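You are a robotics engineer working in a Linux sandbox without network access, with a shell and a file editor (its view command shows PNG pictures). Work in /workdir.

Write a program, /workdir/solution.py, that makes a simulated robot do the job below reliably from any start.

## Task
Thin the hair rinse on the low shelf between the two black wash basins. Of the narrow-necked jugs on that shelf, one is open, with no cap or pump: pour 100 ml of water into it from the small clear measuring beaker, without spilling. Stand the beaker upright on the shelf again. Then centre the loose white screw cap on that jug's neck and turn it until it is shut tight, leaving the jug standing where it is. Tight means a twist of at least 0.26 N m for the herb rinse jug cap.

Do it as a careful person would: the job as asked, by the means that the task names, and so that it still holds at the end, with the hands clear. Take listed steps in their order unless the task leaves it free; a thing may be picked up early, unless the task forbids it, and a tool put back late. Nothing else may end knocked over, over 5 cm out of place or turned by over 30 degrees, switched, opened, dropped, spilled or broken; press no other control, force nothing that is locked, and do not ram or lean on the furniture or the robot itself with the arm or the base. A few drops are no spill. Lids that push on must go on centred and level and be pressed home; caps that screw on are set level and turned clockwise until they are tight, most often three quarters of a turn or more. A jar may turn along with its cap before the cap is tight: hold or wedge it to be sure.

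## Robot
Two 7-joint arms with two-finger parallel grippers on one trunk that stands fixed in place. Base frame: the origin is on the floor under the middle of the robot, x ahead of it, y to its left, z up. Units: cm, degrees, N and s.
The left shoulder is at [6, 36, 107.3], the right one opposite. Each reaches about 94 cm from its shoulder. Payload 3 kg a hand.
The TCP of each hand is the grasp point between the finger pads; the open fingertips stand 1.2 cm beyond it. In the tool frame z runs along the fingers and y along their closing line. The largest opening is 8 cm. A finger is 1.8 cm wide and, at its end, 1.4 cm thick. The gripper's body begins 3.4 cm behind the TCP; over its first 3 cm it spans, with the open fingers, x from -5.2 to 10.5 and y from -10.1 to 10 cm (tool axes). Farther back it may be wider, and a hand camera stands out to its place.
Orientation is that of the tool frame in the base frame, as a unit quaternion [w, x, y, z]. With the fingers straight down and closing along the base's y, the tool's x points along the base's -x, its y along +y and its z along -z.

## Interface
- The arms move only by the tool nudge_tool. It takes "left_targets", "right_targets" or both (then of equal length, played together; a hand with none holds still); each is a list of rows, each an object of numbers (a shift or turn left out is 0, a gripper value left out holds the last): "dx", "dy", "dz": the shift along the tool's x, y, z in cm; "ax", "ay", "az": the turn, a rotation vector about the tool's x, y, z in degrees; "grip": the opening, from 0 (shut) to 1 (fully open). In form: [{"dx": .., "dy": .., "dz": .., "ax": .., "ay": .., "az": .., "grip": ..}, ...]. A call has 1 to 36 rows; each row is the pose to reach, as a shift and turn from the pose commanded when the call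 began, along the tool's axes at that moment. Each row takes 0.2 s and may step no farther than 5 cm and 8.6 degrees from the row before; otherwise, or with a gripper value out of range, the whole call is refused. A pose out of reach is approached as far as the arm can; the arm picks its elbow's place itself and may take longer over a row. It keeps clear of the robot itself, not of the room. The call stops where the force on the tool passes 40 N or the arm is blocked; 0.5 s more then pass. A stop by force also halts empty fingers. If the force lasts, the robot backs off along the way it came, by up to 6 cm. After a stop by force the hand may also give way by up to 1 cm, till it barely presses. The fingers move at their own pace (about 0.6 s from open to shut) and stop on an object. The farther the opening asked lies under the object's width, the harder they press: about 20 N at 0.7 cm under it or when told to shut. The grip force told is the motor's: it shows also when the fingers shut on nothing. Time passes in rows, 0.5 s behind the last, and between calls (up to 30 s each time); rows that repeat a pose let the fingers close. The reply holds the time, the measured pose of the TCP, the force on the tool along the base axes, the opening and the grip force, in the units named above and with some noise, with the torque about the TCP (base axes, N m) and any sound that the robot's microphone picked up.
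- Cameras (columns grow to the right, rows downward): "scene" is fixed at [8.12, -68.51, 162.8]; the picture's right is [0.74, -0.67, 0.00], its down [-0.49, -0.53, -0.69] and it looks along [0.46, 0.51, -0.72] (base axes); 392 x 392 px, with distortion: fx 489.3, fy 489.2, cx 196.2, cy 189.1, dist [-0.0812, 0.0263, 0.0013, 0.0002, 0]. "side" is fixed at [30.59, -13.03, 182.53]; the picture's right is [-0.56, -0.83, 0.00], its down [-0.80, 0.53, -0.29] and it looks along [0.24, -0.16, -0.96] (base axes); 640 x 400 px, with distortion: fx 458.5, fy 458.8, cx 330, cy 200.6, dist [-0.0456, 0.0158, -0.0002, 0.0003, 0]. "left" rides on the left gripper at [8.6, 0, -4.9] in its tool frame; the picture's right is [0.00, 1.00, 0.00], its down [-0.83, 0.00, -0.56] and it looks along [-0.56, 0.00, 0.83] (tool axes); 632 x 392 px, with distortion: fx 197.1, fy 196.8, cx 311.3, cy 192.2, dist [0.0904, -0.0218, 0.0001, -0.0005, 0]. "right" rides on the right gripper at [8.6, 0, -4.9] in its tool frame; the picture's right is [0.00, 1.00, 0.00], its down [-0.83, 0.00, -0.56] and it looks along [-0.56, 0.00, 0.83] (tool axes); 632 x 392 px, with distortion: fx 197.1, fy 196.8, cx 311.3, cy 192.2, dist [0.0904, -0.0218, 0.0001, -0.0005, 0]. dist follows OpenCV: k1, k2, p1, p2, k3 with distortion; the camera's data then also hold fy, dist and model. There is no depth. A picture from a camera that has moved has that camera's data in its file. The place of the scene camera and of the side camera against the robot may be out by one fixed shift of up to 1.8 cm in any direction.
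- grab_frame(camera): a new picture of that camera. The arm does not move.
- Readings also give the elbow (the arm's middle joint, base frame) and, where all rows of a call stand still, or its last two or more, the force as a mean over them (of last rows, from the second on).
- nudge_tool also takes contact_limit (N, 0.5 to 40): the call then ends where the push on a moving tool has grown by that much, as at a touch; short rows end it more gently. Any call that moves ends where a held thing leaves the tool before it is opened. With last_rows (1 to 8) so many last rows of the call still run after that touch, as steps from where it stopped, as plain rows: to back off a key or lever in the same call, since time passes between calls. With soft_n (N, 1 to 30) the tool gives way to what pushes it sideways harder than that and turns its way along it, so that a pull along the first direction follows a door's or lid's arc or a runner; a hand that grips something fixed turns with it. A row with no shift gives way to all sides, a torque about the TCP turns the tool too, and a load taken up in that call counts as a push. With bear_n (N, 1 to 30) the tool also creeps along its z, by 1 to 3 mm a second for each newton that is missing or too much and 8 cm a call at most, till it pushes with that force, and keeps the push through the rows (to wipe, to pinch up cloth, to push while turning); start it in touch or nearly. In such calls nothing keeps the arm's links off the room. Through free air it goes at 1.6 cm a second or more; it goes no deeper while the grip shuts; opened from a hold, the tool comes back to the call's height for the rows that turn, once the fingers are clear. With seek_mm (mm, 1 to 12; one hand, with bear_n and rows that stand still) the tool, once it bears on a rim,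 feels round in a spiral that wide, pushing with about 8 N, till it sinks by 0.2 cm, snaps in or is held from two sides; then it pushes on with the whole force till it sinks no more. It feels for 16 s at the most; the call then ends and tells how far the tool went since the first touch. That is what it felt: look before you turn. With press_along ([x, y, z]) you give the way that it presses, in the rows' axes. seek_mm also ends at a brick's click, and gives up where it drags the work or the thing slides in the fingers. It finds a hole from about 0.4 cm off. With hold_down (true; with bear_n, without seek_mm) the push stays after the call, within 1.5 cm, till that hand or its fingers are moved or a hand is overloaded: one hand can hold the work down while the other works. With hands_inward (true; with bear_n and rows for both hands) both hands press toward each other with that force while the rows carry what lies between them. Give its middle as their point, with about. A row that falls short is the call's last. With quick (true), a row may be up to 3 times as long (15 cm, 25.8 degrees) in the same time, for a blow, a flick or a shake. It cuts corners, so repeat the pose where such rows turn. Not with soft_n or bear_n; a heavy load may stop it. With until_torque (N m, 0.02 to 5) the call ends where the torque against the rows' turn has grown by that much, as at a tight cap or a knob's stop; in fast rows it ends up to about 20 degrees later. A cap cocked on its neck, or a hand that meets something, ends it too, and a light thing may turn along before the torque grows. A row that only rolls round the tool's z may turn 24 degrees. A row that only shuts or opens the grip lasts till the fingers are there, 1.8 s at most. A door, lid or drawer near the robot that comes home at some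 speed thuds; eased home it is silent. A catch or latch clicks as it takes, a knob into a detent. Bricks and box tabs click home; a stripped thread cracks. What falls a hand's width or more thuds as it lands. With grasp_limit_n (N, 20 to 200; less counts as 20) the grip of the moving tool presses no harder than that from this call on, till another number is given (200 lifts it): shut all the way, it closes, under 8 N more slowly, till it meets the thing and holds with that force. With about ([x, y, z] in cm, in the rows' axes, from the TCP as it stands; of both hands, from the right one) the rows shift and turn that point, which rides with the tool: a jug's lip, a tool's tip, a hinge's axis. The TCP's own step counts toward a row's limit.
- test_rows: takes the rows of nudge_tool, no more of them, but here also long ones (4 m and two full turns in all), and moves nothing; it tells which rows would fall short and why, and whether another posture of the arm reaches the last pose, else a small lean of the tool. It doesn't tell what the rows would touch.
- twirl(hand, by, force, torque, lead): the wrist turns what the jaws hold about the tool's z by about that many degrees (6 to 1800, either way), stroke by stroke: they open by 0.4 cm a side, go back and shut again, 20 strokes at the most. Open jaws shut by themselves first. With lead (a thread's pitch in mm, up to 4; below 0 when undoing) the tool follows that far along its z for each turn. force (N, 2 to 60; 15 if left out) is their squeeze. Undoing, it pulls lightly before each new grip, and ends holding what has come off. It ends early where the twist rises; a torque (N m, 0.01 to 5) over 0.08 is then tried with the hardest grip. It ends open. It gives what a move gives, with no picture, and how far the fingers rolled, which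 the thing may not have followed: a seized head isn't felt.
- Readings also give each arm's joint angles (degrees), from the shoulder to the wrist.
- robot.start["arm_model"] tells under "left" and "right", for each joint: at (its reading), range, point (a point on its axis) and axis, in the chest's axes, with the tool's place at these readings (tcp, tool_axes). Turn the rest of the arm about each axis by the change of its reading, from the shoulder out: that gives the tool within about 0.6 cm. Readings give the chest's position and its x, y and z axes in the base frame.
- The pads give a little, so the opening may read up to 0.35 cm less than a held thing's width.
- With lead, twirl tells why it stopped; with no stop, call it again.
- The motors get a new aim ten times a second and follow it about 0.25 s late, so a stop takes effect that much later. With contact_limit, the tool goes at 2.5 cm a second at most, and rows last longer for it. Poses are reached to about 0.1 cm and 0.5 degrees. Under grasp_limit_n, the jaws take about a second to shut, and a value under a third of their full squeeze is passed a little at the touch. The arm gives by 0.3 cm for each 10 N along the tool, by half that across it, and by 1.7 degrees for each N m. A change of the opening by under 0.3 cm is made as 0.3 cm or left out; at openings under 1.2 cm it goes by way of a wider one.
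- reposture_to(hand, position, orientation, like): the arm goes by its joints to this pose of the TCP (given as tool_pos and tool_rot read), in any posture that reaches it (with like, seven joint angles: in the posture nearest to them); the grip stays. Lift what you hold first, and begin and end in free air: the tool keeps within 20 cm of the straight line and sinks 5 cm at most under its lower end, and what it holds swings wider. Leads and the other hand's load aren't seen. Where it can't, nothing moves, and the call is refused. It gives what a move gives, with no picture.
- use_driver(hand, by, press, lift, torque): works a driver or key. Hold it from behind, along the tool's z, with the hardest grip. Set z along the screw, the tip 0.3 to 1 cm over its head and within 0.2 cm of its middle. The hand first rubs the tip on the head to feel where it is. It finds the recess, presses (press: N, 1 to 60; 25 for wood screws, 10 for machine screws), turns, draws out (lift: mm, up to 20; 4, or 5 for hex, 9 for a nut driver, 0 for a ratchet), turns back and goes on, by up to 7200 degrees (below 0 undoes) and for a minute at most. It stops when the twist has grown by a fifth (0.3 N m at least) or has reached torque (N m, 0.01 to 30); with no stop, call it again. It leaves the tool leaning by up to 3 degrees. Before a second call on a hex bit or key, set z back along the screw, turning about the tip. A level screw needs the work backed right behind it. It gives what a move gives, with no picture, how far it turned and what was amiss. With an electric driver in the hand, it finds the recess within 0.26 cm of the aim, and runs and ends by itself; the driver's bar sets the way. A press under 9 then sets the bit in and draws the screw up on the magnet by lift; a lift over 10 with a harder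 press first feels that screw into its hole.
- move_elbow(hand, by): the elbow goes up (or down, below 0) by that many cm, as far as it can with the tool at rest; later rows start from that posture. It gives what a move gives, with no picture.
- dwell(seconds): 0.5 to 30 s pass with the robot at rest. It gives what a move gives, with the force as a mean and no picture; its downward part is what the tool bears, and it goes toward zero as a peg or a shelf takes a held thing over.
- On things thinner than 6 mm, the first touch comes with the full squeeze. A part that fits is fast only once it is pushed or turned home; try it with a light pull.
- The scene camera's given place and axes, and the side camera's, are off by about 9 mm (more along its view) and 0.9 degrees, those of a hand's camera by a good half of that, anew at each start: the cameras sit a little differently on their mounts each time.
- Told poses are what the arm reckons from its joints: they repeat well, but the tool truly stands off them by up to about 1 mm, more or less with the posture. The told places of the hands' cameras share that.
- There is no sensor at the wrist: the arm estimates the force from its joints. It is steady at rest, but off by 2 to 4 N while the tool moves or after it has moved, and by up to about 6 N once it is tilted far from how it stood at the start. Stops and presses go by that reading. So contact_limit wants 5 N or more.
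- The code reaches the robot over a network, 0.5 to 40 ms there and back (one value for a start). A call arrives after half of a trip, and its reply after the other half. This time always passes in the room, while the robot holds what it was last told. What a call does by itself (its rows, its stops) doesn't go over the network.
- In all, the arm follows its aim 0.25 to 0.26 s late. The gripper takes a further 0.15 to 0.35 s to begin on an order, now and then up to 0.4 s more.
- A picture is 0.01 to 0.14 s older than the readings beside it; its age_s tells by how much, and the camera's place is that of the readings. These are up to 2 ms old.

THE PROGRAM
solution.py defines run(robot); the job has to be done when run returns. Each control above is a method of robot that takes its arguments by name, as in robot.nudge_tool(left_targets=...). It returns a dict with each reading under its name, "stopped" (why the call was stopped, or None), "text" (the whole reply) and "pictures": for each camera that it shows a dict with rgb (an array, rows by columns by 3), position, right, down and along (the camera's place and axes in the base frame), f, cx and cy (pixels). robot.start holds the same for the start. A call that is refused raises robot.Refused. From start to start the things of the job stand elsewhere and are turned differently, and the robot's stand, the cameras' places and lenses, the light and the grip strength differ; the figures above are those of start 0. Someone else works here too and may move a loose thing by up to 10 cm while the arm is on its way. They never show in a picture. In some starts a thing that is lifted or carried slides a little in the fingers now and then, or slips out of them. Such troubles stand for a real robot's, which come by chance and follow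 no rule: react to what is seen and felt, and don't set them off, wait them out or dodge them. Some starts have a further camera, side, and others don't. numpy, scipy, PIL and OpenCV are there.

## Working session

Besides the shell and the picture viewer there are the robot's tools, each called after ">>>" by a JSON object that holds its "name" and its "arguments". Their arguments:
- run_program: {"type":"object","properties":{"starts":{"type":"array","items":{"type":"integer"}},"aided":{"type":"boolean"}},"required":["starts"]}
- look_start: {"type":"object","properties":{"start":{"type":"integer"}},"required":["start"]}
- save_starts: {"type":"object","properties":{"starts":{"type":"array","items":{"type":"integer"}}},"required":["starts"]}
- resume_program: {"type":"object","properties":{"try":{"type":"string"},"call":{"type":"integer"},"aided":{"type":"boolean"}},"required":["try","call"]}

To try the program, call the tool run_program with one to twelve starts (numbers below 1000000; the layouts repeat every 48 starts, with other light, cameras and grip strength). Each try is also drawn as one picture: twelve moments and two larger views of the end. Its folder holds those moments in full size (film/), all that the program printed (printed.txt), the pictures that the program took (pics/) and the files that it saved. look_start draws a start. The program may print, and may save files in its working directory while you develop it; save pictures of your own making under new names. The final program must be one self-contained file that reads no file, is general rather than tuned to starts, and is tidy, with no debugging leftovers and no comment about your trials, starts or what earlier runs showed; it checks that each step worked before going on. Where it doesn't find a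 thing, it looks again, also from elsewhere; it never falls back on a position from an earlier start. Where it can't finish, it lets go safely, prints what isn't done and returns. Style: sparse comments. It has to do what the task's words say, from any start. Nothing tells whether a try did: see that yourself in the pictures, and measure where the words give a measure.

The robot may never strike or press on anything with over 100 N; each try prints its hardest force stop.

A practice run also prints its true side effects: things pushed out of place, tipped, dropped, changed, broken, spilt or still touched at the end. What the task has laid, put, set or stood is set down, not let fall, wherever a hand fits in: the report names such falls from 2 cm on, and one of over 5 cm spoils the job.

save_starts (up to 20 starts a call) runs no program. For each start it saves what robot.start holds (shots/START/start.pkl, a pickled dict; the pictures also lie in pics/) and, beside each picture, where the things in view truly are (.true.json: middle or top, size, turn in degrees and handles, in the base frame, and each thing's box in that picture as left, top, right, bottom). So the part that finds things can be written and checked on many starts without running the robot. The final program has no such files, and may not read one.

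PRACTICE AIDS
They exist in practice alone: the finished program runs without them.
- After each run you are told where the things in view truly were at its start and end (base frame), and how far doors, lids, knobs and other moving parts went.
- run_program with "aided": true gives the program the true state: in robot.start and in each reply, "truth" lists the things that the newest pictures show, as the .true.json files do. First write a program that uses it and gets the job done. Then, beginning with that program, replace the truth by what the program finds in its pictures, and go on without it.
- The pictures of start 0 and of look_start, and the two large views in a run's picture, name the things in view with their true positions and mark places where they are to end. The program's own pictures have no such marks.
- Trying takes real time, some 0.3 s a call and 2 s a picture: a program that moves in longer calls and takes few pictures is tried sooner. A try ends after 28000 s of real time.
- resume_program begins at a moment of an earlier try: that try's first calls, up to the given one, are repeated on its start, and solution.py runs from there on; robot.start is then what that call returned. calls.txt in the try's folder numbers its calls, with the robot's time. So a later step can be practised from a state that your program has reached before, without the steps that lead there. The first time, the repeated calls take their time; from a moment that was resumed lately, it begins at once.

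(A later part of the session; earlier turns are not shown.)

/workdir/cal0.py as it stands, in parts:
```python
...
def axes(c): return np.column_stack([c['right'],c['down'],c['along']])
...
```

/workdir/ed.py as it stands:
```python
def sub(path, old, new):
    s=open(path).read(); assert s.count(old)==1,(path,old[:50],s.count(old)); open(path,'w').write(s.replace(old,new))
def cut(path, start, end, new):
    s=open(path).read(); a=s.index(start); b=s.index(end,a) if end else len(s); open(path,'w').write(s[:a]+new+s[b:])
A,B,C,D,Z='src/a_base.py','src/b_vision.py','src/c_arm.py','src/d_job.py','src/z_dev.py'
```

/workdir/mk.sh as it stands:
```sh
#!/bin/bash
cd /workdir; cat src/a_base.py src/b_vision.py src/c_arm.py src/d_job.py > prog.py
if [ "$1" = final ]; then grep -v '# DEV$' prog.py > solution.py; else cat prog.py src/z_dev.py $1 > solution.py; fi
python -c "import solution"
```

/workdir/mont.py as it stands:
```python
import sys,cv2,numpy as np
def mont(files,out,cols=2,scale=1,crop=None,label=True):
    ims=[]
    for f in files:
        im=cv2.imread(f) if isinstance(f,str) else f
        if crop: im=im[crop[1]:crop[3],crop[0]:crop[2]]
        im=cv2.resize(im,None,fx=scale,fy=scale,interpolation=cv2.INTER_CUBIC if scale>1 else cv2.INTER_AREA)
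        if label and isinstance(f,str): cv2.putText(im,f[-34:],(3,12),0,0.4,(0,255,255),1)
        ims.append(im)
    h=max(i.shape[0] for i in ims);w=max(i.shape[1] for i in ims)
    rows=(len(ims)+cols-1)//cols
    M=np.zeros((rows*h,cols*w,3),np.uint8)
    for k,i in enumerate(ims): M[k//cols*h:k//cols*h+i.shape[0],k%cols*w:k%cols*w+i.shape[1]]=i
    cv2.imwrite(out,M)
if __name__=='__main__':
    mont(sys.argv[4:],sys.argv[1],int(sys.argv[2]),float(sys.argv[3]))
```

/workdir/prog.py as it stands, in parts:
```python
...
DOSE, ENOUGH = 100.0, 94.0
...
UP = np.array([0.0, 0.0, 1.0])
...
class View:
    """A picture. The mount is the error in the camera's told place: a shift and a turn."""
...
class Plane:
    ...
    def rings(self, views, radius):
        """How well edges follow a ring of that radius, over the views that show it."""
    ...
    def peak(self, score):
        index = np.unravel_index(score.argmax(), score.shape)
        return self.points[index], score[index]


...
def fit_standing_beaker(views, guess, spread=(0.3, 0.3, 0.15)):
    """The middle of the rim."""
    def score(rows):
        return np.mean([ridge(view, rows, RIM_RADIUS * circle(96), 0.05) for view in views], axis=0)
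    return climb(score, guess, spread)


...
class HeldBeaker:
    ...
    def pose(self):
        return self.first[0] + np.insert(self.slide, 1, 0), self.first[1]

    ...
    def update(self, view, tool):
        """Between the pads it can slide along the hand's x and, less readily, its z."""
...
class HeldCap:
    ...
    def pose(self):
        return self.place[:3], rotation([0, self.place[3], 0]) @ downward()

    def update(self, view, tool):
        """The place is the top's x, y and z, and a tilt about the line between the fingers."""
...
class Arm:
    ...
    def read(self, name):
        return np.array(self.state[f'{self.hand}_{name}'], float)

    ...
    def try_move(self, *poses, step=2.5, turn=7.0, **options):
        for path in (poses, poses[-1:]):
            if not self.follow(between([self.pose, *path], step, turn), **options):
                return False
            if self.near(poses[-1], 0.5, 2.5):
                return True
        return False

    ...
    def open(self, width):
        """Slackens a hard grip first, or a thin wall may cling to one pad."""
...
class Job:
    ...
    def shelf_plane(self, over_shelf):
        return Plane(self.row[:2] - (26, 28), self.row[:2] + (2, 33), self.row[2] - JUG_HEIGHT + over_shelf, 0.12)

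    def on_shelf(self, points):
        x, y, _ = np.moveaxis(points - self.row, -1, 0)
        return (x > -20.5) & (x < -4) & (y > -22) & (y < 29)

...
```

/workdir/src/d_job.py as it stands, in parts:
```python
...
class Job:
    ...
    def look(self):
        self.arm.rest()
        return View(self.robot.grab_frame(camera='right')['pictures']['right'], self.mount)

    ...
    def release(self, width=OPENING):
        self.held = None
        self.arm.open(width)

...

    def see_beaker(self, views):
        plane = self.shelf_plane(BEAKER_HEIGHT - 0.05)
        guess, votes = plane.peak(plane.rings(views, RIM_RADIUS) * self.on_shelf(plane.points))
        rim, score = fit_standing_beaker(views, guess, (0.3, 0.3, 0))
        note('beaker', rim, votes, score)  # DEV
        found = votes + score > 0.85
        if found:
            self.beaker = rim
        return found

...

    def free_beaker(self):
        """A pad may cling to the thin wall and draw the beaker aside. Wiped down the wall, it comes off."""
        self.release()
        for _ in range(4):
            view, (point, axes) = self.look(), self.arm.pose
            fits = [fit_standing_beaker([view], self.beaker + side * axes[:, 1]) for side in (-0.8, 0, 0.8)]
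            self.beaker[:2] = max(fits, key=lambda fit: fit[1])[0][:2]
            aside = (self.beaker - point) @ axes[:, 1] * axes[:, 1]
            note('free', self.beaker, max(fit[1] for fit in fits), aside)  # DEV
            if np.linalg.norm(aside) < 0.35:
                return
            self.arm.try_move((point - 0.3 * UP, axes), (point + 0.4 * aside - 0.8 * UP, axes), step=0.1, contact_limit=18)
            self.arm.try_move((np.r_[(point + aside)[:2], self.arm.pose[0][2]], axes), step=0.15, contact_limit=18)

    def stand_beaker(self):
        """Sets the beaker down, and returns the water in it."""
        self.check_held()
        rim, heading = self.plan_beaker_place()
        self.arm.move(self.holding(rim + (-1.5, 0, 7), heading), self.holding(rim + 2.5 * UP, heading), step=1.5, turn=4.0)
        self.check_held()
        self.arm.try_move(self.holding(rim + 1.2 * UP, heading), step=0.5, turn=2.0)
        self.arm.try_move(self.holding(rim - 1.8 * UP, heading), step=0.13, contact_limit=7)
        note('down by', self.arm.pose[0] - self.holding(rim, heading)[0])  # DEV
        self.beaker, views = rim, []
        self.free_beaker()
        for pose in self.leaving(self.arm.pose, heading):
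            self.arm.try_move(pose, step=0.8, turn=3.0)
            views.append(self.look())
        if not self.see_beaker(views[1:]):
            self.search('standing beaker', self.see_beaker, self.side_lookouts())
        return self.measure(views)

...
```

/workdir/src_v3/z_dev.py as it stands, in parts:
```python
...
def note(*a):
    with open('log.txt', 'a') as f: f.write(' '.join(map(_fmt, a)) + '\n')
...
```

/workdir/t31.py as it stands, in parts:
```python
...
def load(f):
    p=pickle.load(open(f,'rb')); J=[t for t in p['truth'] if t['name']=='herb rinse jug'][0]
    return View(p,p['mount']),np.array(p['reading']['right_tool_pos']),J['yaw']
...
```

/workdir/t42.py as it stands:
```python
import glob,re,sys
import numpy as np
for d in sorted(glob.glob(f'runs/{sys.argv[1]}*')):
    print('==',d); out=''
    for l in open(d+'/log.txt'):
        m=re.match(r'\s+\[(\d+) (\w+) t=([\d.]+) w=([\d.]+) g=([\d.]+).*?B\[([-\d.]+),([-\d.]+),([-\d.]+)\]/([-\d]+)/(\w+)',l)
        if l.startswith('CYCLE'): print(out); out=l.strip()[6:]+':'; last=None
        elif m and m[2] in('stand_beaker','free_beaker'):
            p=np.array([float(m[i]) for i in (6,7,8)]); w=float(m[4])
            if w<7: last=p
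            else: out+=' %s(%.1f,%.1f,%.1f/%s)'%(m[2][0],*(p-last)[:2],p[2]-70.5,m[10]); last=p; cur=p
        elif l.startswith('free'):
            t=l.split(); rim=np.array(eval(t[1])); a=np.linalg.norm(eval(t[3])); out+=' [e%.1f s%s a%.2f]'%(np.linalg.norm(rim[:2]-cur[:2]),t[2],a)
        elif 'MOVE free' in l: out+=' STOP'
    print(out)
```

```bash
cd /workdir && python t42.py 063 > t42.txt; grep -c "f(" t42.txt; echo "with wipes:"; grep -E "==|\] (STOP )*f\(" t42.txt | cut -c1-260; echo "moved while leaving:"; grep -E " s\(-?[0-9]\.[1-9]| s\(-?[1-9]| s\([-0-9.]*,-?0\.[1-9]" t42.txt | cut -c1-260
python - <<'E'
import re,glob
for d in sorted(glob.glob('/workdir/runs/0*')):
    try: N=open(d+'/nudges.txt').read().split('\n')
    except Exception: continue
    for i,n in enumerate(N):
        if 'left the tool' in n:
            print(d[14:])
            k=i
            while 'shut<grasp' not in N[k]: k-=1
            for m in N[k:i+1][-4:]: print('    ',re.sub(r'follow<_dev_follow|grip=None| M=\[[^\]]*\]|\(right hand\)','',m)[:230])
E
```

```text
78
with wipes:
== runs/063_start114
8 23.44 -2 6.40: f(0.0,0.7,0.0/0) [e0.1 s0.83 a0.78] f(0.0,0.0,0.0/0) [e0.1 s0.76 a0.04] s(0.0,0.0,0.0/0) s(0.0,0.0,0.0/0)
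== runs/063_start122
0 23.34 -12 6.43: f(0.1,-0.6,0.1/1) [e0.1 s0.96 a0.68] f(0.0,-0.1,0.0/0) [e0.1 s0.94 a0.16] s(0.0,0.0,0.0/0) s(0.0,0.0,0.0/0)
1 21.79 0 6.40: f(0.4,-0.7,0.0/0) [e0.1 s0.86 a0.77] f(0.0,0.0,0.0/0) [e0.1 s0.84 a0.03] s(0.0,0.0,0.0/0) s(0.0,0.0,0.0/0)
2 26.88 -11 6.37: f(-0.5,0.8,0.0/0) [e0.1 s0.83 a0.68] f(0.0,0.0,0.0/0) [e0.1 s0.87 a0.08] s(0.0,0.0,0.0/0) s(0.0,0.0,0.0/0)
3 13.97 11 6.43: f(0.3,0.7,0.0/0) [e0.1 s0.84 a0.74] f(0.0,0.0,0.0/0) [e0.1 s0.88 a0.06] s(0.0,0.0,0.0/0) s(0.0,0.0,0.0/0)
9 18.82 -5 6.43: f(-0.1,0.3,0.0/0) [e0.1 s0.97 a0.55] f(0.0,0.0,0.0/0) [e0.1 s0.95 a0.09] s(0.0,0.0,0.0/0) s(0.0,0.0,0.0/0)
12 15.79 3 6.43: f(0.1,0.9,0.0/0) [e0.1 s0.88 a0.77] f(0.0,0.0,0.0/0) [e0.1 s0.85 a0.04] s(0.0,0.0,0.0/0) s(0.0,0.0,0.0/0)
13 17.35 9 6.43: f(0.3,-0.5,0.1/2) [e0.1 s0.97 a0.69] f(0.0,-0.2,0.0/0) [e0.0 s0.95 a0.22] s(0.0,0.0,0.0/0) s(0.0,0.0,0.0/0)
== runs/063_start126
2 13.75 9 6.43: f(0.0,-0.8,0.0/0) [e0.1 s0.81 a0.77] f(0.0,0.0,0.0/0) [e0.0 s0.81 a0.02] s(0.0,0.0,0.0/0) s(0.0,0.0,0.0/0)
11 28.33 0 6.33: f(-0.1,0.6,0.0/0) [e0.1 s0.84 a0.61] f(0.0,0.0,0.0/0) [e0.0 s0.85 a0.04] s(0.0,0.0,0.0/0) s(0.0,0.0,0.0/0)
== runs/063_start13
1 22.47 4 6.44: f(0.0,-0.8,0.0/0) [e0.0 s0.88 a0.84] f(0.0,0.0,0.0/0) [e0.0 s0.86 a0.02] s(0.0,0.0,0.0/0) s(0.0,0.0,0.0/0)
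6 21.01 -2 6.44: f(0.3,-0.8,0.0/0) [e0.0 s0.90 a0.80] f(0.0,0.0,0.0/0) [e0.0 s0.87 a0.05] s(0.0,0.0,0.0/0) s(0.0,0.0,0.0/0)
7 16.22 12 6.44: f(0.5,-0.7,0.0/0) [e0.1 s0.90 a0.77] f(0.0,0.0,0.0/0) [e0.1 s0.86 a0.08] s(0.0,0.0,0.0/0) s(0.0,0.0,0.0/0)
8 28.37 -9 6.34: f(-0.2,0.9,0.0/0) [e0.1 s0.90 a0.79] f(0.0,0.0,0.0/0) [e0.1 s0.90 a0.12] s(0.0,0.0,0.0/0) s(0.0,0.0,0.0/0)
== runs/063_start130
== runs/063_start90
3 22.00 -1 6.39: f(0.1,0.8,0.0/0) [e0.1 s0.85 a0.76] f(0.0,0.0,0.0/0) [e0.0 s0.83 a0.01] s(0.0,0.0,0.0/0) s(0.0,0.0,0.0/0)
4 13.65 7 6.40: f(0.1,0.6,0.0/0) [e0.0 s0.82 a0.51] f(0.0,0.0,0.0/0) [e0.1 s0.79 a0.08] s(0.0,0.0,0.0/0) s(0.0,0.0,0.0/0)
6 17.97 3 6.41: f(0.5,0.1,0.0/0) [e1.1 s0.13 a0.64] f(0.0,0.0,0.0/0) [e1.2 s0.14 a1.02] f(0.0,0.0,0.0/0) [e1.9 s0.15 a0.72] f(0.1,-0.3,0.2/4) [e2.9 s0.20 a1.00] s(-0.7,-0.6,0.0/1) s(-0.1,0.1,0.0/0)
7 13.35 12 6.42: f(0.1,-0.2,0.0/0) [e0.1 s0.94 a0.38] f(0.0,0.0,0.0/0) [e0.0 s0.92 a0.03] s(0.0,0.0,0.0/0) s(0.0,0.0,0.0/0)
14 21.36 -5 6.41: f(0.2,0.7,0.0/0) [e0.1 s0.85 a0.68] f(0.0,0.0,0.0/0) [e0.0 s0.82 a0.04] s(0.0,0.0,0.0/0) s(0.0,0.0,0.0/0)
15 23.71 0 6.38: f(0.1,0.9,0.0/1) [e0.1 s0.88 a0.85] f(0.0,0.0,0.0/0) [e0.1 s0.84 a0.11] s(0.0,0.0,0.0/0) s(0.0,0.0,0.0/0)
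moved while leaving:
6 17.97 3 6.41: f(0.5,0.1,0.0/0) [e1.1 s0.13 a0.64] f(0.0,0.0,0.0/0) [e1.2 s0.14 a1.02] f(0.0,0.0,0.0/0) [e1.9 s0.15 a0.72] f(0.1,-0.3,0.2/4) [e2.9 s0.20 a1.00] s(-0.7,-0.6,0.0/1) s(-0.1,0.1,0.0/0)
034_start78
     470.1 shut<grasp n=3 grip=0.0 p=[72.36, -31.14, 91.92] w=3.58 g=41.3 F=[3.5, 0.1, 4.4] []
     471.8 run<<module> n=6  p=[72.41, -31.15, 91.91] w=3.58 g=40.9 F=[3.4, -0.4, 5.1] []
     473.4 run<<module> n=15  p=[72.37, -31.06, 91.73] w=0.0 g=30.2 F=[1.6, -1.4, 0.1] ['stopped in row 6 : the held thing left the tool; the commanded pose is now the measured one']
050_start13
     119.3 shut<grasp n=3 grip=0.0 p=[58.54, -12.94, 72.4] w=6.34 g=33.1 F=[-4.9, -0.1, -3.8] []
     122.0  n=5  p=[58.57, -12.9, 74.45] w=6.34 g=33.4 F=[-4.5, -0.5, -4.8] []
     124.4  n=24  p=[57.22, -12.98, 78.63] w=2.54 g=0.1 F=[-4.5, -0.6, -4.8] ['stopped in row 5 : the held thing left the tool; the commanded pose is now the measured one']
051_start130
     56.2 shut<grasp n=3 grip=0.0 p=[57.68, -19.61, 72.33] w=6.21 g=36.2 F=[1.4, 1.0, -0.2] []
     59.8  n=5  p=[57.66, -19.54, 74.29] w=6.37 g=36.7 F=[1.9, 0.3, -0.6] []
     62.3  n=24  p=[56.76, -19.6, 78.71] w=1.38 g=0.1 F=[1.8, 0.8, -0.4] ['stopped in row 4 : the held thing left the tool; the commanded pose is now the measured one']
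062_start126
     668.9 shut<grasp n=3 grip=0.0 p=[57.75, -12.63, 72.38] w=6.36 g=22.1 F=[-0.7, -5.1, 1.1] []
     671.6  n=5  p=[57.76, -12.63, 74.42] w=6.36 g=21.9 F=[0.5, -4.4, -1.6] []
     673.3  n=24  p=[56.27, -12.92, 79.66] w=0.0 g=17.5 F=[0.4, -3.3, 0.9] ['stopped in row 6 : the held thing left the tool; the commanded pose is now the measured one']
063_start114
     197.7 shut<grasp n=3 grip=0.0 p=[58.55, -12.75, 72.33] w=6.43 g=35.1 F=[0.5, 1.8, 4.1] []
     201.0  n=5  p=[58.51, -12.7, 74.32] w=6.62 g=35.2 F=[1.1, 2.0, 3.7] []
     203.6  n=24  p=[57.32, -16.92, 84.34] w=2.35 g=0.1 F=[1.0, 3.0, 3.1] ['stopped in row 11 : the held thing left the tool; the commanded pose is now the measured one']
063_start122
     296.0 shut<grasp n=3 grip=0.0 p=[62.66, -12.81, 72.49] w=6.34 g=39.5 F=[-0.2, -1.7, 0.5] []
     298.8  n=5  p=[62.74, -12.83, 74.45] w=6.34 g=38.6 F=[0.6, -2.4, -0.6] []
     300.3  n=24  p=[61.36, -12.8, 78.58] w=1.44 g=0.0 F=[-0.7, -1.2, 1.3] ['stopped in row 5 : the held thing left the tool; the commanded pose is now the measured one']
063_start122
     357.0 shut<grasp n=3 grip=0.0 p=[62.59, -12.68, 72.57] w=6.37 g=38.6 F=[0.3, -1.2, 0.7] []
     359.8  n=5  p=[62.52, -12.68, 74.55] w=6.37 g=38.1 F=[0.0, -1.8, -0.5] []
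     361.1  n=24  p=[61.35, -12.73, 78.59] w=1.54 g=0.0 F=[0.6, -2.1, 2.3] ['stopped in row 5 : the held thing left the tool; the commanded pose is now the measured one']
063_start122
     463.5 shut<grasp n=3 grip=0.0 p=[62.42, -12.12, 72.49] w=6.37 g=39.0 F=[-0.6, -1.2, 1.5] []
     466.3  n=5  p=[62.43, -12.12, 74.46] w=6.37 g=39.1 F=[0.2, -1.8, 0.4] []
     468.4  n=24  p=[61.12, -13.85, 81.59] w=0.19 g=0.0 F=[-0.3, -2.1, 0.8] ['stopped in row 8 : the held thing left the tool; the commanded pose is now the measured one']
063_start126
     275.6 shut<grasp n=3 grip=0.0 p=[57.78, -12.81, 72.32] w=6.43 g=22.0 F=[0.2, -5.5, -0.8] []
     278.2  n=5  p=[57.7, -12.83, 74.29] w=6.43 g=22.0 F=[1.5, -4.1, -1.2] []
     279.6  n=24  p=[56.49, -12.78, 78.81] w=0.16 g=0.1 F=[0.5, -3.4, 0.8] ['stopped in row 5 : the held thing left the tool; the commanded pose is now the measured one']
063_start126
     530.1 shut<grasp n=3 grip=0.0 p=[57.64, -12.12, 72.32] w=6.35 g=21.7 F=[0.6, -5.5, -1.3] []
     532.9  n=5  p=[57.65, -12.2, 74.33] w=6.35 g=22.5 F=[-0.7, -5.8, -2.6] []
     534.7  n=24  p=[56.27, -13.22, 80.75] w=0.0 g=15.1 F=[1.1, -5.4, 0.1] ['stopped in row 7 : the held thing left the tool; the commanded pose is now the measured one']
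063_start126
     590.6 shut<grasp n=3 grip=0.0 p=[57.5, -12.6, 72.36] w=6.43 g=21.6 F=[-0.6, -5.0, -1.3] []
     593.3  n=5  p=[57.5, -12.6, 74.3] w=6.43 g=22.3 F=[-0.2, -5.9, -1.5] []
     597.2  n=24  p=[57.38, -21.26, 90.02] w=5.52 g=0.1 F=[0.5, -4.0, -0.6] ['heard: thud', 'stopped in row 18 : the held thing left the tool; the commanded pose is now the measured one']
063_start130
     55.6 shut<grasp n=3 grip=0.0 p=[57.67, -19.6, 72.27] w=6.21 g=36.0 F=[1.0, 0.1, 0.2] []
     58.3  n=5  p=[57.64, -19.62, 74.24] w=6.21 g=35.2 F=[1.2, 0.7, -3.1] []
     62.4  n=10  p=[56.63, -13.62, 78.62] w=0.0 g=24.9 F=[1.5, 0.9, -0.6] ['stopped in row 6 : the held thing left the tool; the commanded pose is now the measured one']
```

```bash
cd /workdir && awk '/^CYCLE 6 /,/^CYCLE 7 /' runs/063_start90/log.txt | sed 's/ q=[^ ]*//; s/ J\[.*//' | cut -c1-150; python - <<'E'
import pickle,glob,cv2,re,numpy as np
from mont import mont
L=open('runs/063_start90/log.txt').read()
seg=L[L.index('CYCLE 6 '):L.index('CYCLE 7 ')]
ns=[int(n) for n in re.findall(r'\[(\d+) (?:stand|free)_beaker',seg)][:6]
ims=[]
for n in ns:
    f=glob.glob(f'runs/063_start90/v{n:02d}_*.pkl')[0]
    im=pickle.load(open(f,'rb'))['rgb'][20:330,130:500,::-1].copy()
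    im=cv2.resize(im,None,fx=1.2,fy=1.2,interpolation=cv2.INTER_CUBIC); cv2.putText(im,f[-22:],(3,14),0,.5,(0,255,255),1); ims.append(im)
mont(ims,'v/a.png',3)
E
```

```text
CYCLE 6 17.97 3 6.41
  [57 stand_beaker t=340.2 w=6.7 g=40.7 B[57.5,-23.0,87.7]/56/5
track [-2.58,-0.08] 1.00
place 2.79 [-14.50,18.00,-16.85] 0
test every row is in reach
  [58 stand_beaker t=346.1 w=6.7 g=40.7 B[58.5,-12.6,72.7]/86/7
track [-2.70,0.00] 1.07
  MOVE stand_beaker run [2.22,0.18] ["stopped in row 9 (right hand): the force on the tool changed by as much as was asked; the commanded pose now lie
down by [0.08,0.07,0.42]
  [59 free_beaker t=353.3 w=8.0 g=0.1 B[59.0,-12.5,70.5]/87/0
free [57.99,-12.05,75.33] 0.13 [-0.00,0.64,0.00]
  [60 free_beaker t=358.0 w=8.0 g=0.0 B[59.0,-12.5,70.5]/87/0
free [57.98,-13.08,75.33] 0.14 [0.00,-1.02,0.00]
  [61 free_beaker t=363.3 w=8.0 g=0.0 B[59.0,-12.5,70.5]/87/0
free [57.67,-13.84,75.33] 0.15 [0.00,-0.72,-0.00]
  [62 free_beaker t=368.1 w=8.0 g=0.0 B[59.1,-12.8,70.7]/86/4
free [57.07,-14.88,75.33] 0.20 [0.00,-1.00,-0.00]
  [63 stand_beaker t=374.5 w=8.0 g=0.0 B[58.4,-13.4,70.5]/102/1
  [64 stand_beaker t=378.1 w=8.0 g=0.1 B[58.3,-13.3,70.5]/103/0
beaker [58.34,-13.34,75.33] 0.79 0.90
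rims [0.19,-0.04,0.07,0.73] [0.02,0.00,-0.02,0.90]
level 6.39 0.71 150.66 149.54 152.93
  [65 run t=384.9 w=6.42 g=41.2 B[58.3,-13.4,70.5]/103/0
CYCLE 7 13.35 12 6.42
```

View /workdir/v/a.png

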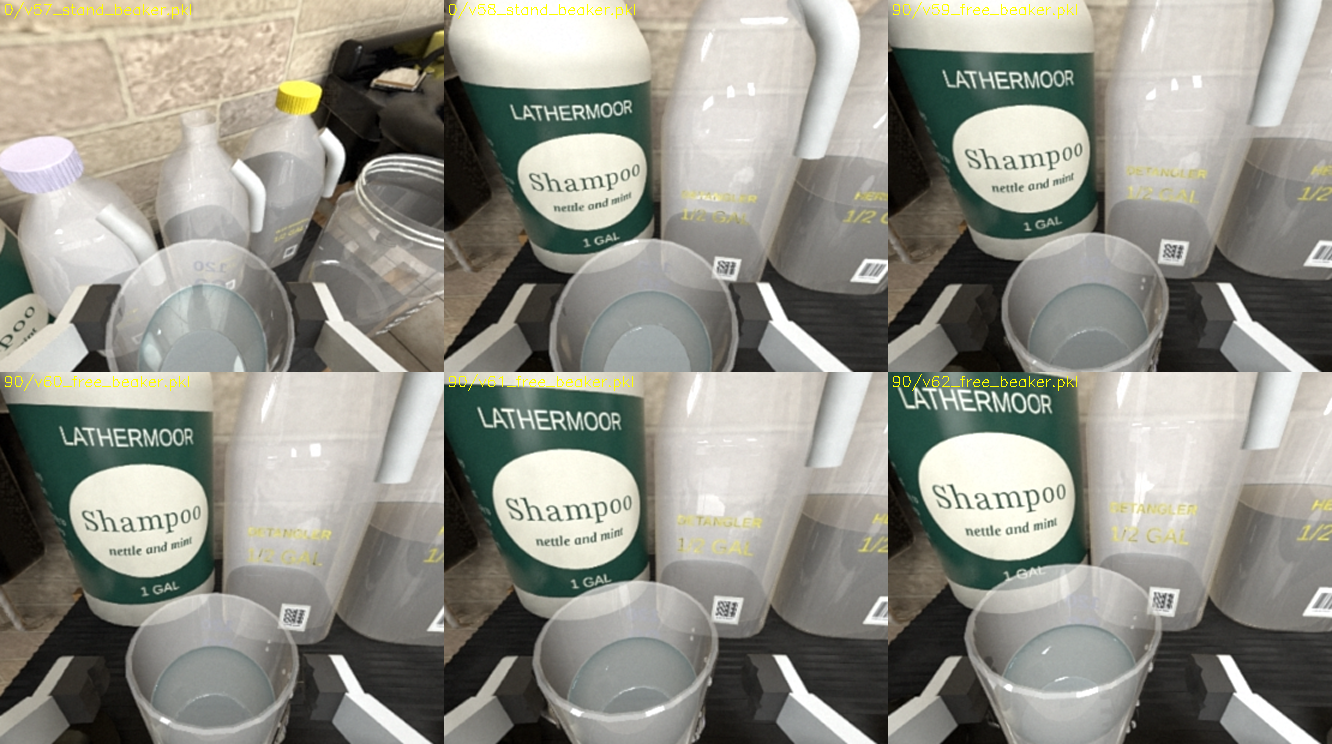

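```bash
cd /workdir && cat > t43.py <<'E'
import pickle,glob,numpy as np,time
import prog as P
P.note=lambda *a:None
R=[]
for f in sorted(glob.glob('runs/06[23]*/v*_free_beaker.pkl')+glob.glob('runs/056*/v*_free_beaker.pkl')):
    d=pickle.load(open(f,'rb')); v=P.View(d,d['mount'])
    j=P.Job.__new__(P.Job); vars(j).update(d['job'])
    t=[t for t in d['truth'] if t['name']=='measuring beaker'][0]
    t0=time.time()
    plane=j.shelf_plane(P.BEAKER_HEIGHT-0.05)
    guess,votes=plane.peak(plane.rings([v],P.RIM_RADIUS)*j.on_shelf(plane.points))
    rim,score=P.fit_standing_beaker([v],guess,(0.3,0.3,0))
    R.append((np.linalg.norm(rim[:2]-t['centre'][:2]),votes,score,t.get('tilt') or 0,time.time()-t0))
    if R[-1][0]>0.25 or votes+score<1.1: print(f[5:],np.round(R[-1],2))
R=np.array(R); print(len(R),R.min(0).round(2),np.median(R,0).round(2),R.max(0).round(2))
E
python t43.py
```

```text
056_start90/v21_free_beaker.pkl [0.1  0.57 0.42 0.   0.12]
056_start90/v27_free_beaker.pkl [0.08 0.57 0.4  0.   0.12]
062_start126/v40_free_beaker.pkl [0.36 0.54 0.46 3.   0.11]
062_start23/v105_free_beaker.pkl [0.11 0.53 0.35 0.   0.11]
062_start23/v111_free_beaker.pkl [0.1  0.53 0.38 0.   0.11]
062_start23/v15_free_beaker.pkl [0.13 0.53 0.37 0.   0.11]
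062_start23/v21_free_beaker.pkl [0.13 0.52 0.36 0.   0.11]
062_start23/v27_free_beaker.pkl [0.1  0.55 0.35 0.   0.11]
062_start23/v33_free_beaker.pkl [0.1  0.54 0.35 0.   0.11]
062_start23/v39_free_beaker.pkl [0.08 0.54 0.36 0.   0.1 ]
062_start23/v45_free_beaker.pkl [0.1  0.53 0.34 0.   0.1 ]
062_start23/v51_free_beaker.pkl [0.07 0.51 0.36 0.   0.1 ]
062_start23/v57_free_beaker.pkl [0.1  0.53 0.35 0.   0.11]
062_start23/v63_free_beaker.pkl [0.07 0.51 0.31 0.   0.1 ]
062_start23/v69_free_beaker.pkl [0.17 0.52 0.37 0.   0.1 ]
062_start23/v75_free_beaker.pkl [0.13 0.54 0.33 0.   0.1 ]
062_start23/v81_free_beaker.pkl [0.11 0.52 0.38 0.   0.11]
062_start23/v87_free_beaker.pkl [0.14 0.53 0.33 0.   0.1 ]
062_start23/v93_free_beaker.pkl [0.12 0.54 0.34 0.   0.11]
062_start23/v99_free_beaker.pkl [0.08 0.52 0.36 0.   0.1 ]
062_start90/v103_free_beaker.pkl [0.12 0.49 0.5  0.   0.11]
062_start90/v122_free_beaker.pkl [0.05 0.58 0.33 1.   0.1 ]
062_start90/v124_free_beaker.pkl [0.1  0.49 0.39 0.   0.1 ]
062_start90/v15_free_beaker.pkl [0.1  0.58 0.48 0.   0.1 ]
062_start90/v21_free_beaker.pkl [0.1  0.47 0.34 0.   0.1 ]
062_start90/v22_free_beaker.pkl [0.1  0.45 0.35 0.   0.1 ]
062_start90/v23_free_beaker.pkl [0.16 0.43 0.31 0.   0.1 ]
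062_start90/v24_free_beaker.pkl [0.09 0.45 0.31 0.   0.1 ]
062_start90/v36_free_beaker.pkl [0.11 0.55 0.47 0.   0.11]
062_start90/v48_free_beaker.pkl [0.14 0.5  0.44 0.   0.14]
062_start90/v54_free_beaker.pkl [0.18 0.53 0.37 0.   0.1 ]
062_start90/v60_free_beaker.pkl [0.37 0.59 0.42 4.   0.1 ]
062_start90/v74_free_beaker.pkl [0.08 0.49 0.44 0.   0.1 ]
062_start90/v80_free_beaker.pkl [0.03 0.47 0.36 0.   0.1 ]
062_start90/v81_free_beaker.pkl [0.02 0.53 0.33 0.   0.09]
062_start90/v87_free_beaker.pkl [0.22 0.51 0.4  0.   0.1 ]
062_start90/v88_free_beaker.pkl [0.17 0.53 0.41 0.   0.1 ]
062_start90/v89_free_beaker.pkl [0.25 0.52 0.42 1.   0.1 ]
062_start90/v90_free_beaker.pkl [0.12 0.56 0.35 0.   0.1 ]
062_start90/v96_free_beaker.pkl [0.07 0.61 0.49 1.   0.1 ]
063_start126/v21_free_beaker.pkl [0.14 0.5  0.59 0.   0.11]
063_start126/v33_free_beaker.pkl [0.1  0.56 0.52 0.   0.11]
063_start126/v34_free_beaker.pkl [0.08 0.53 0.42 0.   0.11]
063_start126/v86_free_beaker.pkl [0.07 0.52 0.38 0.   0.11]
063_start90/v118_free_beaker.pkl [0.17 0.56 0.41 1.   0.11]
063_start90/v119_free_beaker.pkl [0.18 0.51 0.47 0.   0.11]
063_start90/v47_free_beaker.pkl [0.15 0.5  0.51 0.   0.1 ]
063_start90/v62_free_beaker.pkl [0.34 0.49 0.51 4.   0.1 ]
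248 [0.01 0.43 0.31 0.   0.09] [0.1  0.65 0.79 0.   0.11] [0.37 0.77 0.97 4.   0.14]
```

```bash
cd /workdir && sed -n '/def see_beaker/,/def see_cap/p;/def add_water/,/# The cap/p' src/d_job.py && python - <<'E'
from ed import *
sub(D,'''    def see_beaker(self, views):
''','''    def see_beaker(self, views, height_spread=0.0):
''')
sub(D,'''fit_standing_beaker(views, guess, (0.3, 0.3, 0))''','''fit_standing_beaker(views, guess, (0.3, 0.3, height_spread))''')
cut(D,'    def free_beaker(self):','    def stand_beaker(self):','''    def free_beaker(self):
        """A pad may cling to the thin wall and draw the beaker aside. Wiped down the wall, it comes off."""
        self.release()
        for _ in range(4):
            seen, (point, axes) = self.see_beaker([self.look()], 0.15), self.arm.pose
            aside = (self.beaker - point) @ axes[:, 1] * axes[:, 1]
            note('free', self.beaker, float(seen), aside)  # DEV
            if not (seen and 0.35 < np.linalg.norm(aside) < 1.5):
                return
            self.arm.try_move((point - 0.3 * UP, axes), (point + 0.4 * aside - 0.8 * UP, axes), step=0.1, contact_limit=18)
            self.arm.try_move((np.r_[(point + aside)[:2], self.arm.pose[0][2]], axes), step=0.15, contact_limit=18)

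''')
E
```

```text
    def see_beaker(self, views):
        plane = self.shelf_plane(BEAKER_HEIGHT - 0.05)
        guess, votes = plane.peak(plane.rings(views, RIM_RADIUS) * self.on_shelf(plane.points))
        rim, score = fit_standing_beaker(views, guess, (0.3, 0.3, 0))
        note('beaker', rim, votes, score)  # DEV
        found = votes + score > 0.85
        if found:
            self.beaker = rim
        return found

    def see_cap(self, views):
    def add_water(self):
        self.arm.move((self.row + (-14, 0, 14), downward()))
        self.arm.reposture(self.side_lookouts()[0], SIDE_POSTURE)
        for _ in range(6):
            water = self.take_beaker()
            if not self.pours:
                full = water
            if full - water >= ENOUGH:
                self.stand_beaker()
                break
            try:
                self.arm.move(self.holding(self.beaker + 2 * UP, self.heading), step=0.4)
                self.check_held()
                neck_seen = self.pour(water, full - DOSE)
                water = self.stand_beaker()
            except Slipped as reason:
                print(f'Starting again: {reason}.')
                self.withdraw()
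                continue
            note('POURED', water and full - water, 'of', full)  # DEV
            if water and full - water >= ENOUGH:
                break
            if not neck_seen:
                self.search('open jug', self.see_neck, self.side_lookouts())
        else:
            raise Unfinished('too little water was poured')
        print(f'Poured {full - water:.0f} ml.')
        self.to_do = self.to_do[2:]
        self.arm.move(self.side_lookouts()[0])
        self.arm.reposture((self.row + (-14, 0, 14), downward()), DOWN_POSTURE)

    # The cap
```

```bash
cd /workdir && python - <<'E'
from ed import *
sub(D,'''            if full - water >= ENOUGH:
                self.stand_beaker()
                break
            try:
''','''            try:
                if full - water >= ENOUGH:
                    self.stand_beaker()
                    break
''')
E
./mk.sh; sed -n '/def free_beaker/,/def add_water/p;/def feel_shelf/,/def capping/p' src/d_job.py
```

```text
    def free_beaker(self):
        """A pad may cling to the thin wall and draw the beaker aside. Wiped down the wall, it comes off."""
        self.release()
        for _ in range(4):
            seen, (point, axes) = self.see_beaker([self.look()], 0.15), self.arm.pose
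            aside = (self.beaker - point) @ axes[:, 1] * axes[:, 1]
            note('free', self.beaker, float(seen), aside)  # DEV
            if not (seen and 0.35 < np.linalg.norm(aside) < 1.5):
                return
            self.arm.try_move((point - 0.3 * UP, axes), (point + 0.4 * aside - 0.8 * UP, axes), step=0.1, contact_limit=18)
            self.arm.try_move((np.r_[(point + aside)[:2], self.arm.pose[0][2]], axes), step=0.15, contact_limit=18)

    def stand_beaker(self):
        """Sets the beaker down, and returns the water in it."""
        self.check_held()
        rim, heading = self.plan_beaker_place()
        self.arm.move(self.holding(rim + (-1.5, 0, 7), heading), self.holding(rim + 2.5 * UP, heading), step=1.5, turn=4.0)
        self.check_held()
        self.arm.try_move(self.holding(rim + 1.2 * UP, heading), step=0.5, turn=2.0)
        self.arm.try_move(self.holding(rim - 1.8 * UP, heading), step=0.13, contact_limit=7)
        note('down by', self.arm.pose[0] - self.holding(rim, heading)[0])  # DEV
        self.beaker, views = rim, []
        self.free_beaker()
        for pose in self.leaving(self.arm.pose, heading):
            self.arm.try_move(pose, step=0.8, turn=3.0)
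            views.append(self.look())
        if not self.see_beaker(views[1:]):
            self.search('standing beaker', self.see_beaker, self.side_lookouts())
        return self.measure(views)

    def add_water(self):
    def feel_shelf(self, point, axes):
        """Lowers the hand gently till it touches. False if that is not at about the point."""
        self.arm.try_move((point + 0.8 * UP, axes), step=0.5, contact_limit=10)
        self.arm.try_move((point - 1.0 * UP, axes), step=0.05, contact_limit=6)
        return abs(self.arm.pose[0][2] - point[2]) < 0.8

    def take_cap(self):
        """False if the cap was not where it had been seen."""
        self.search('cap', self.see_cap, [(self.row + offset, axes) for offset, axes in CAP_LOOKOUTS])
        (room, *plan), planned = self.plan_cap_grasp((self.beaker, 3.5)), self.cap
        note('cap plan', room, plan)  # DEV
        if room < -0.5:
            raise Unfinished('there is no room to grasp the cap')
        high, low, _ = self.cap_approach(*plan)
        self.arm.move(high, low, step=2.0)
        if self.see_cap([self.look()]) and np.linalg.norm(self.cap - planned) < 0.8:
            high, low, (point, axes) = self.cap_approach(*plan)
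            on_shelf = self.feel_shelf(point, axes)
            note('touch', self.arm.pose[0] - point, self.arm.read('ft_force'))  # DEV
            self.arm.ease(0.2)
            note('eased', self.arm.pose[0] - point, self.arm.read('ft_force'))  # DEV
            if on_shelf and self.grasp(HeldCap):
                self.held, self.cap_path = HeldCap(CAP_DEPTH), (high, low, (point, axes))
                self.look()  # DEV
            else:
                self.release()
        self.arm.move(low, high, step=1.2)
        return self.held is not None

    def return_cap(self):
        high, low, (point, axes) = self.cap_path
        self.arm.move(high, low, step=1.5)
        self.feel_shelf(point, axes)
        self.arm.ease(0.1)
        self.release()
        self.arm.move(low, high, step=1.5)

    def capping(self, offset):
```

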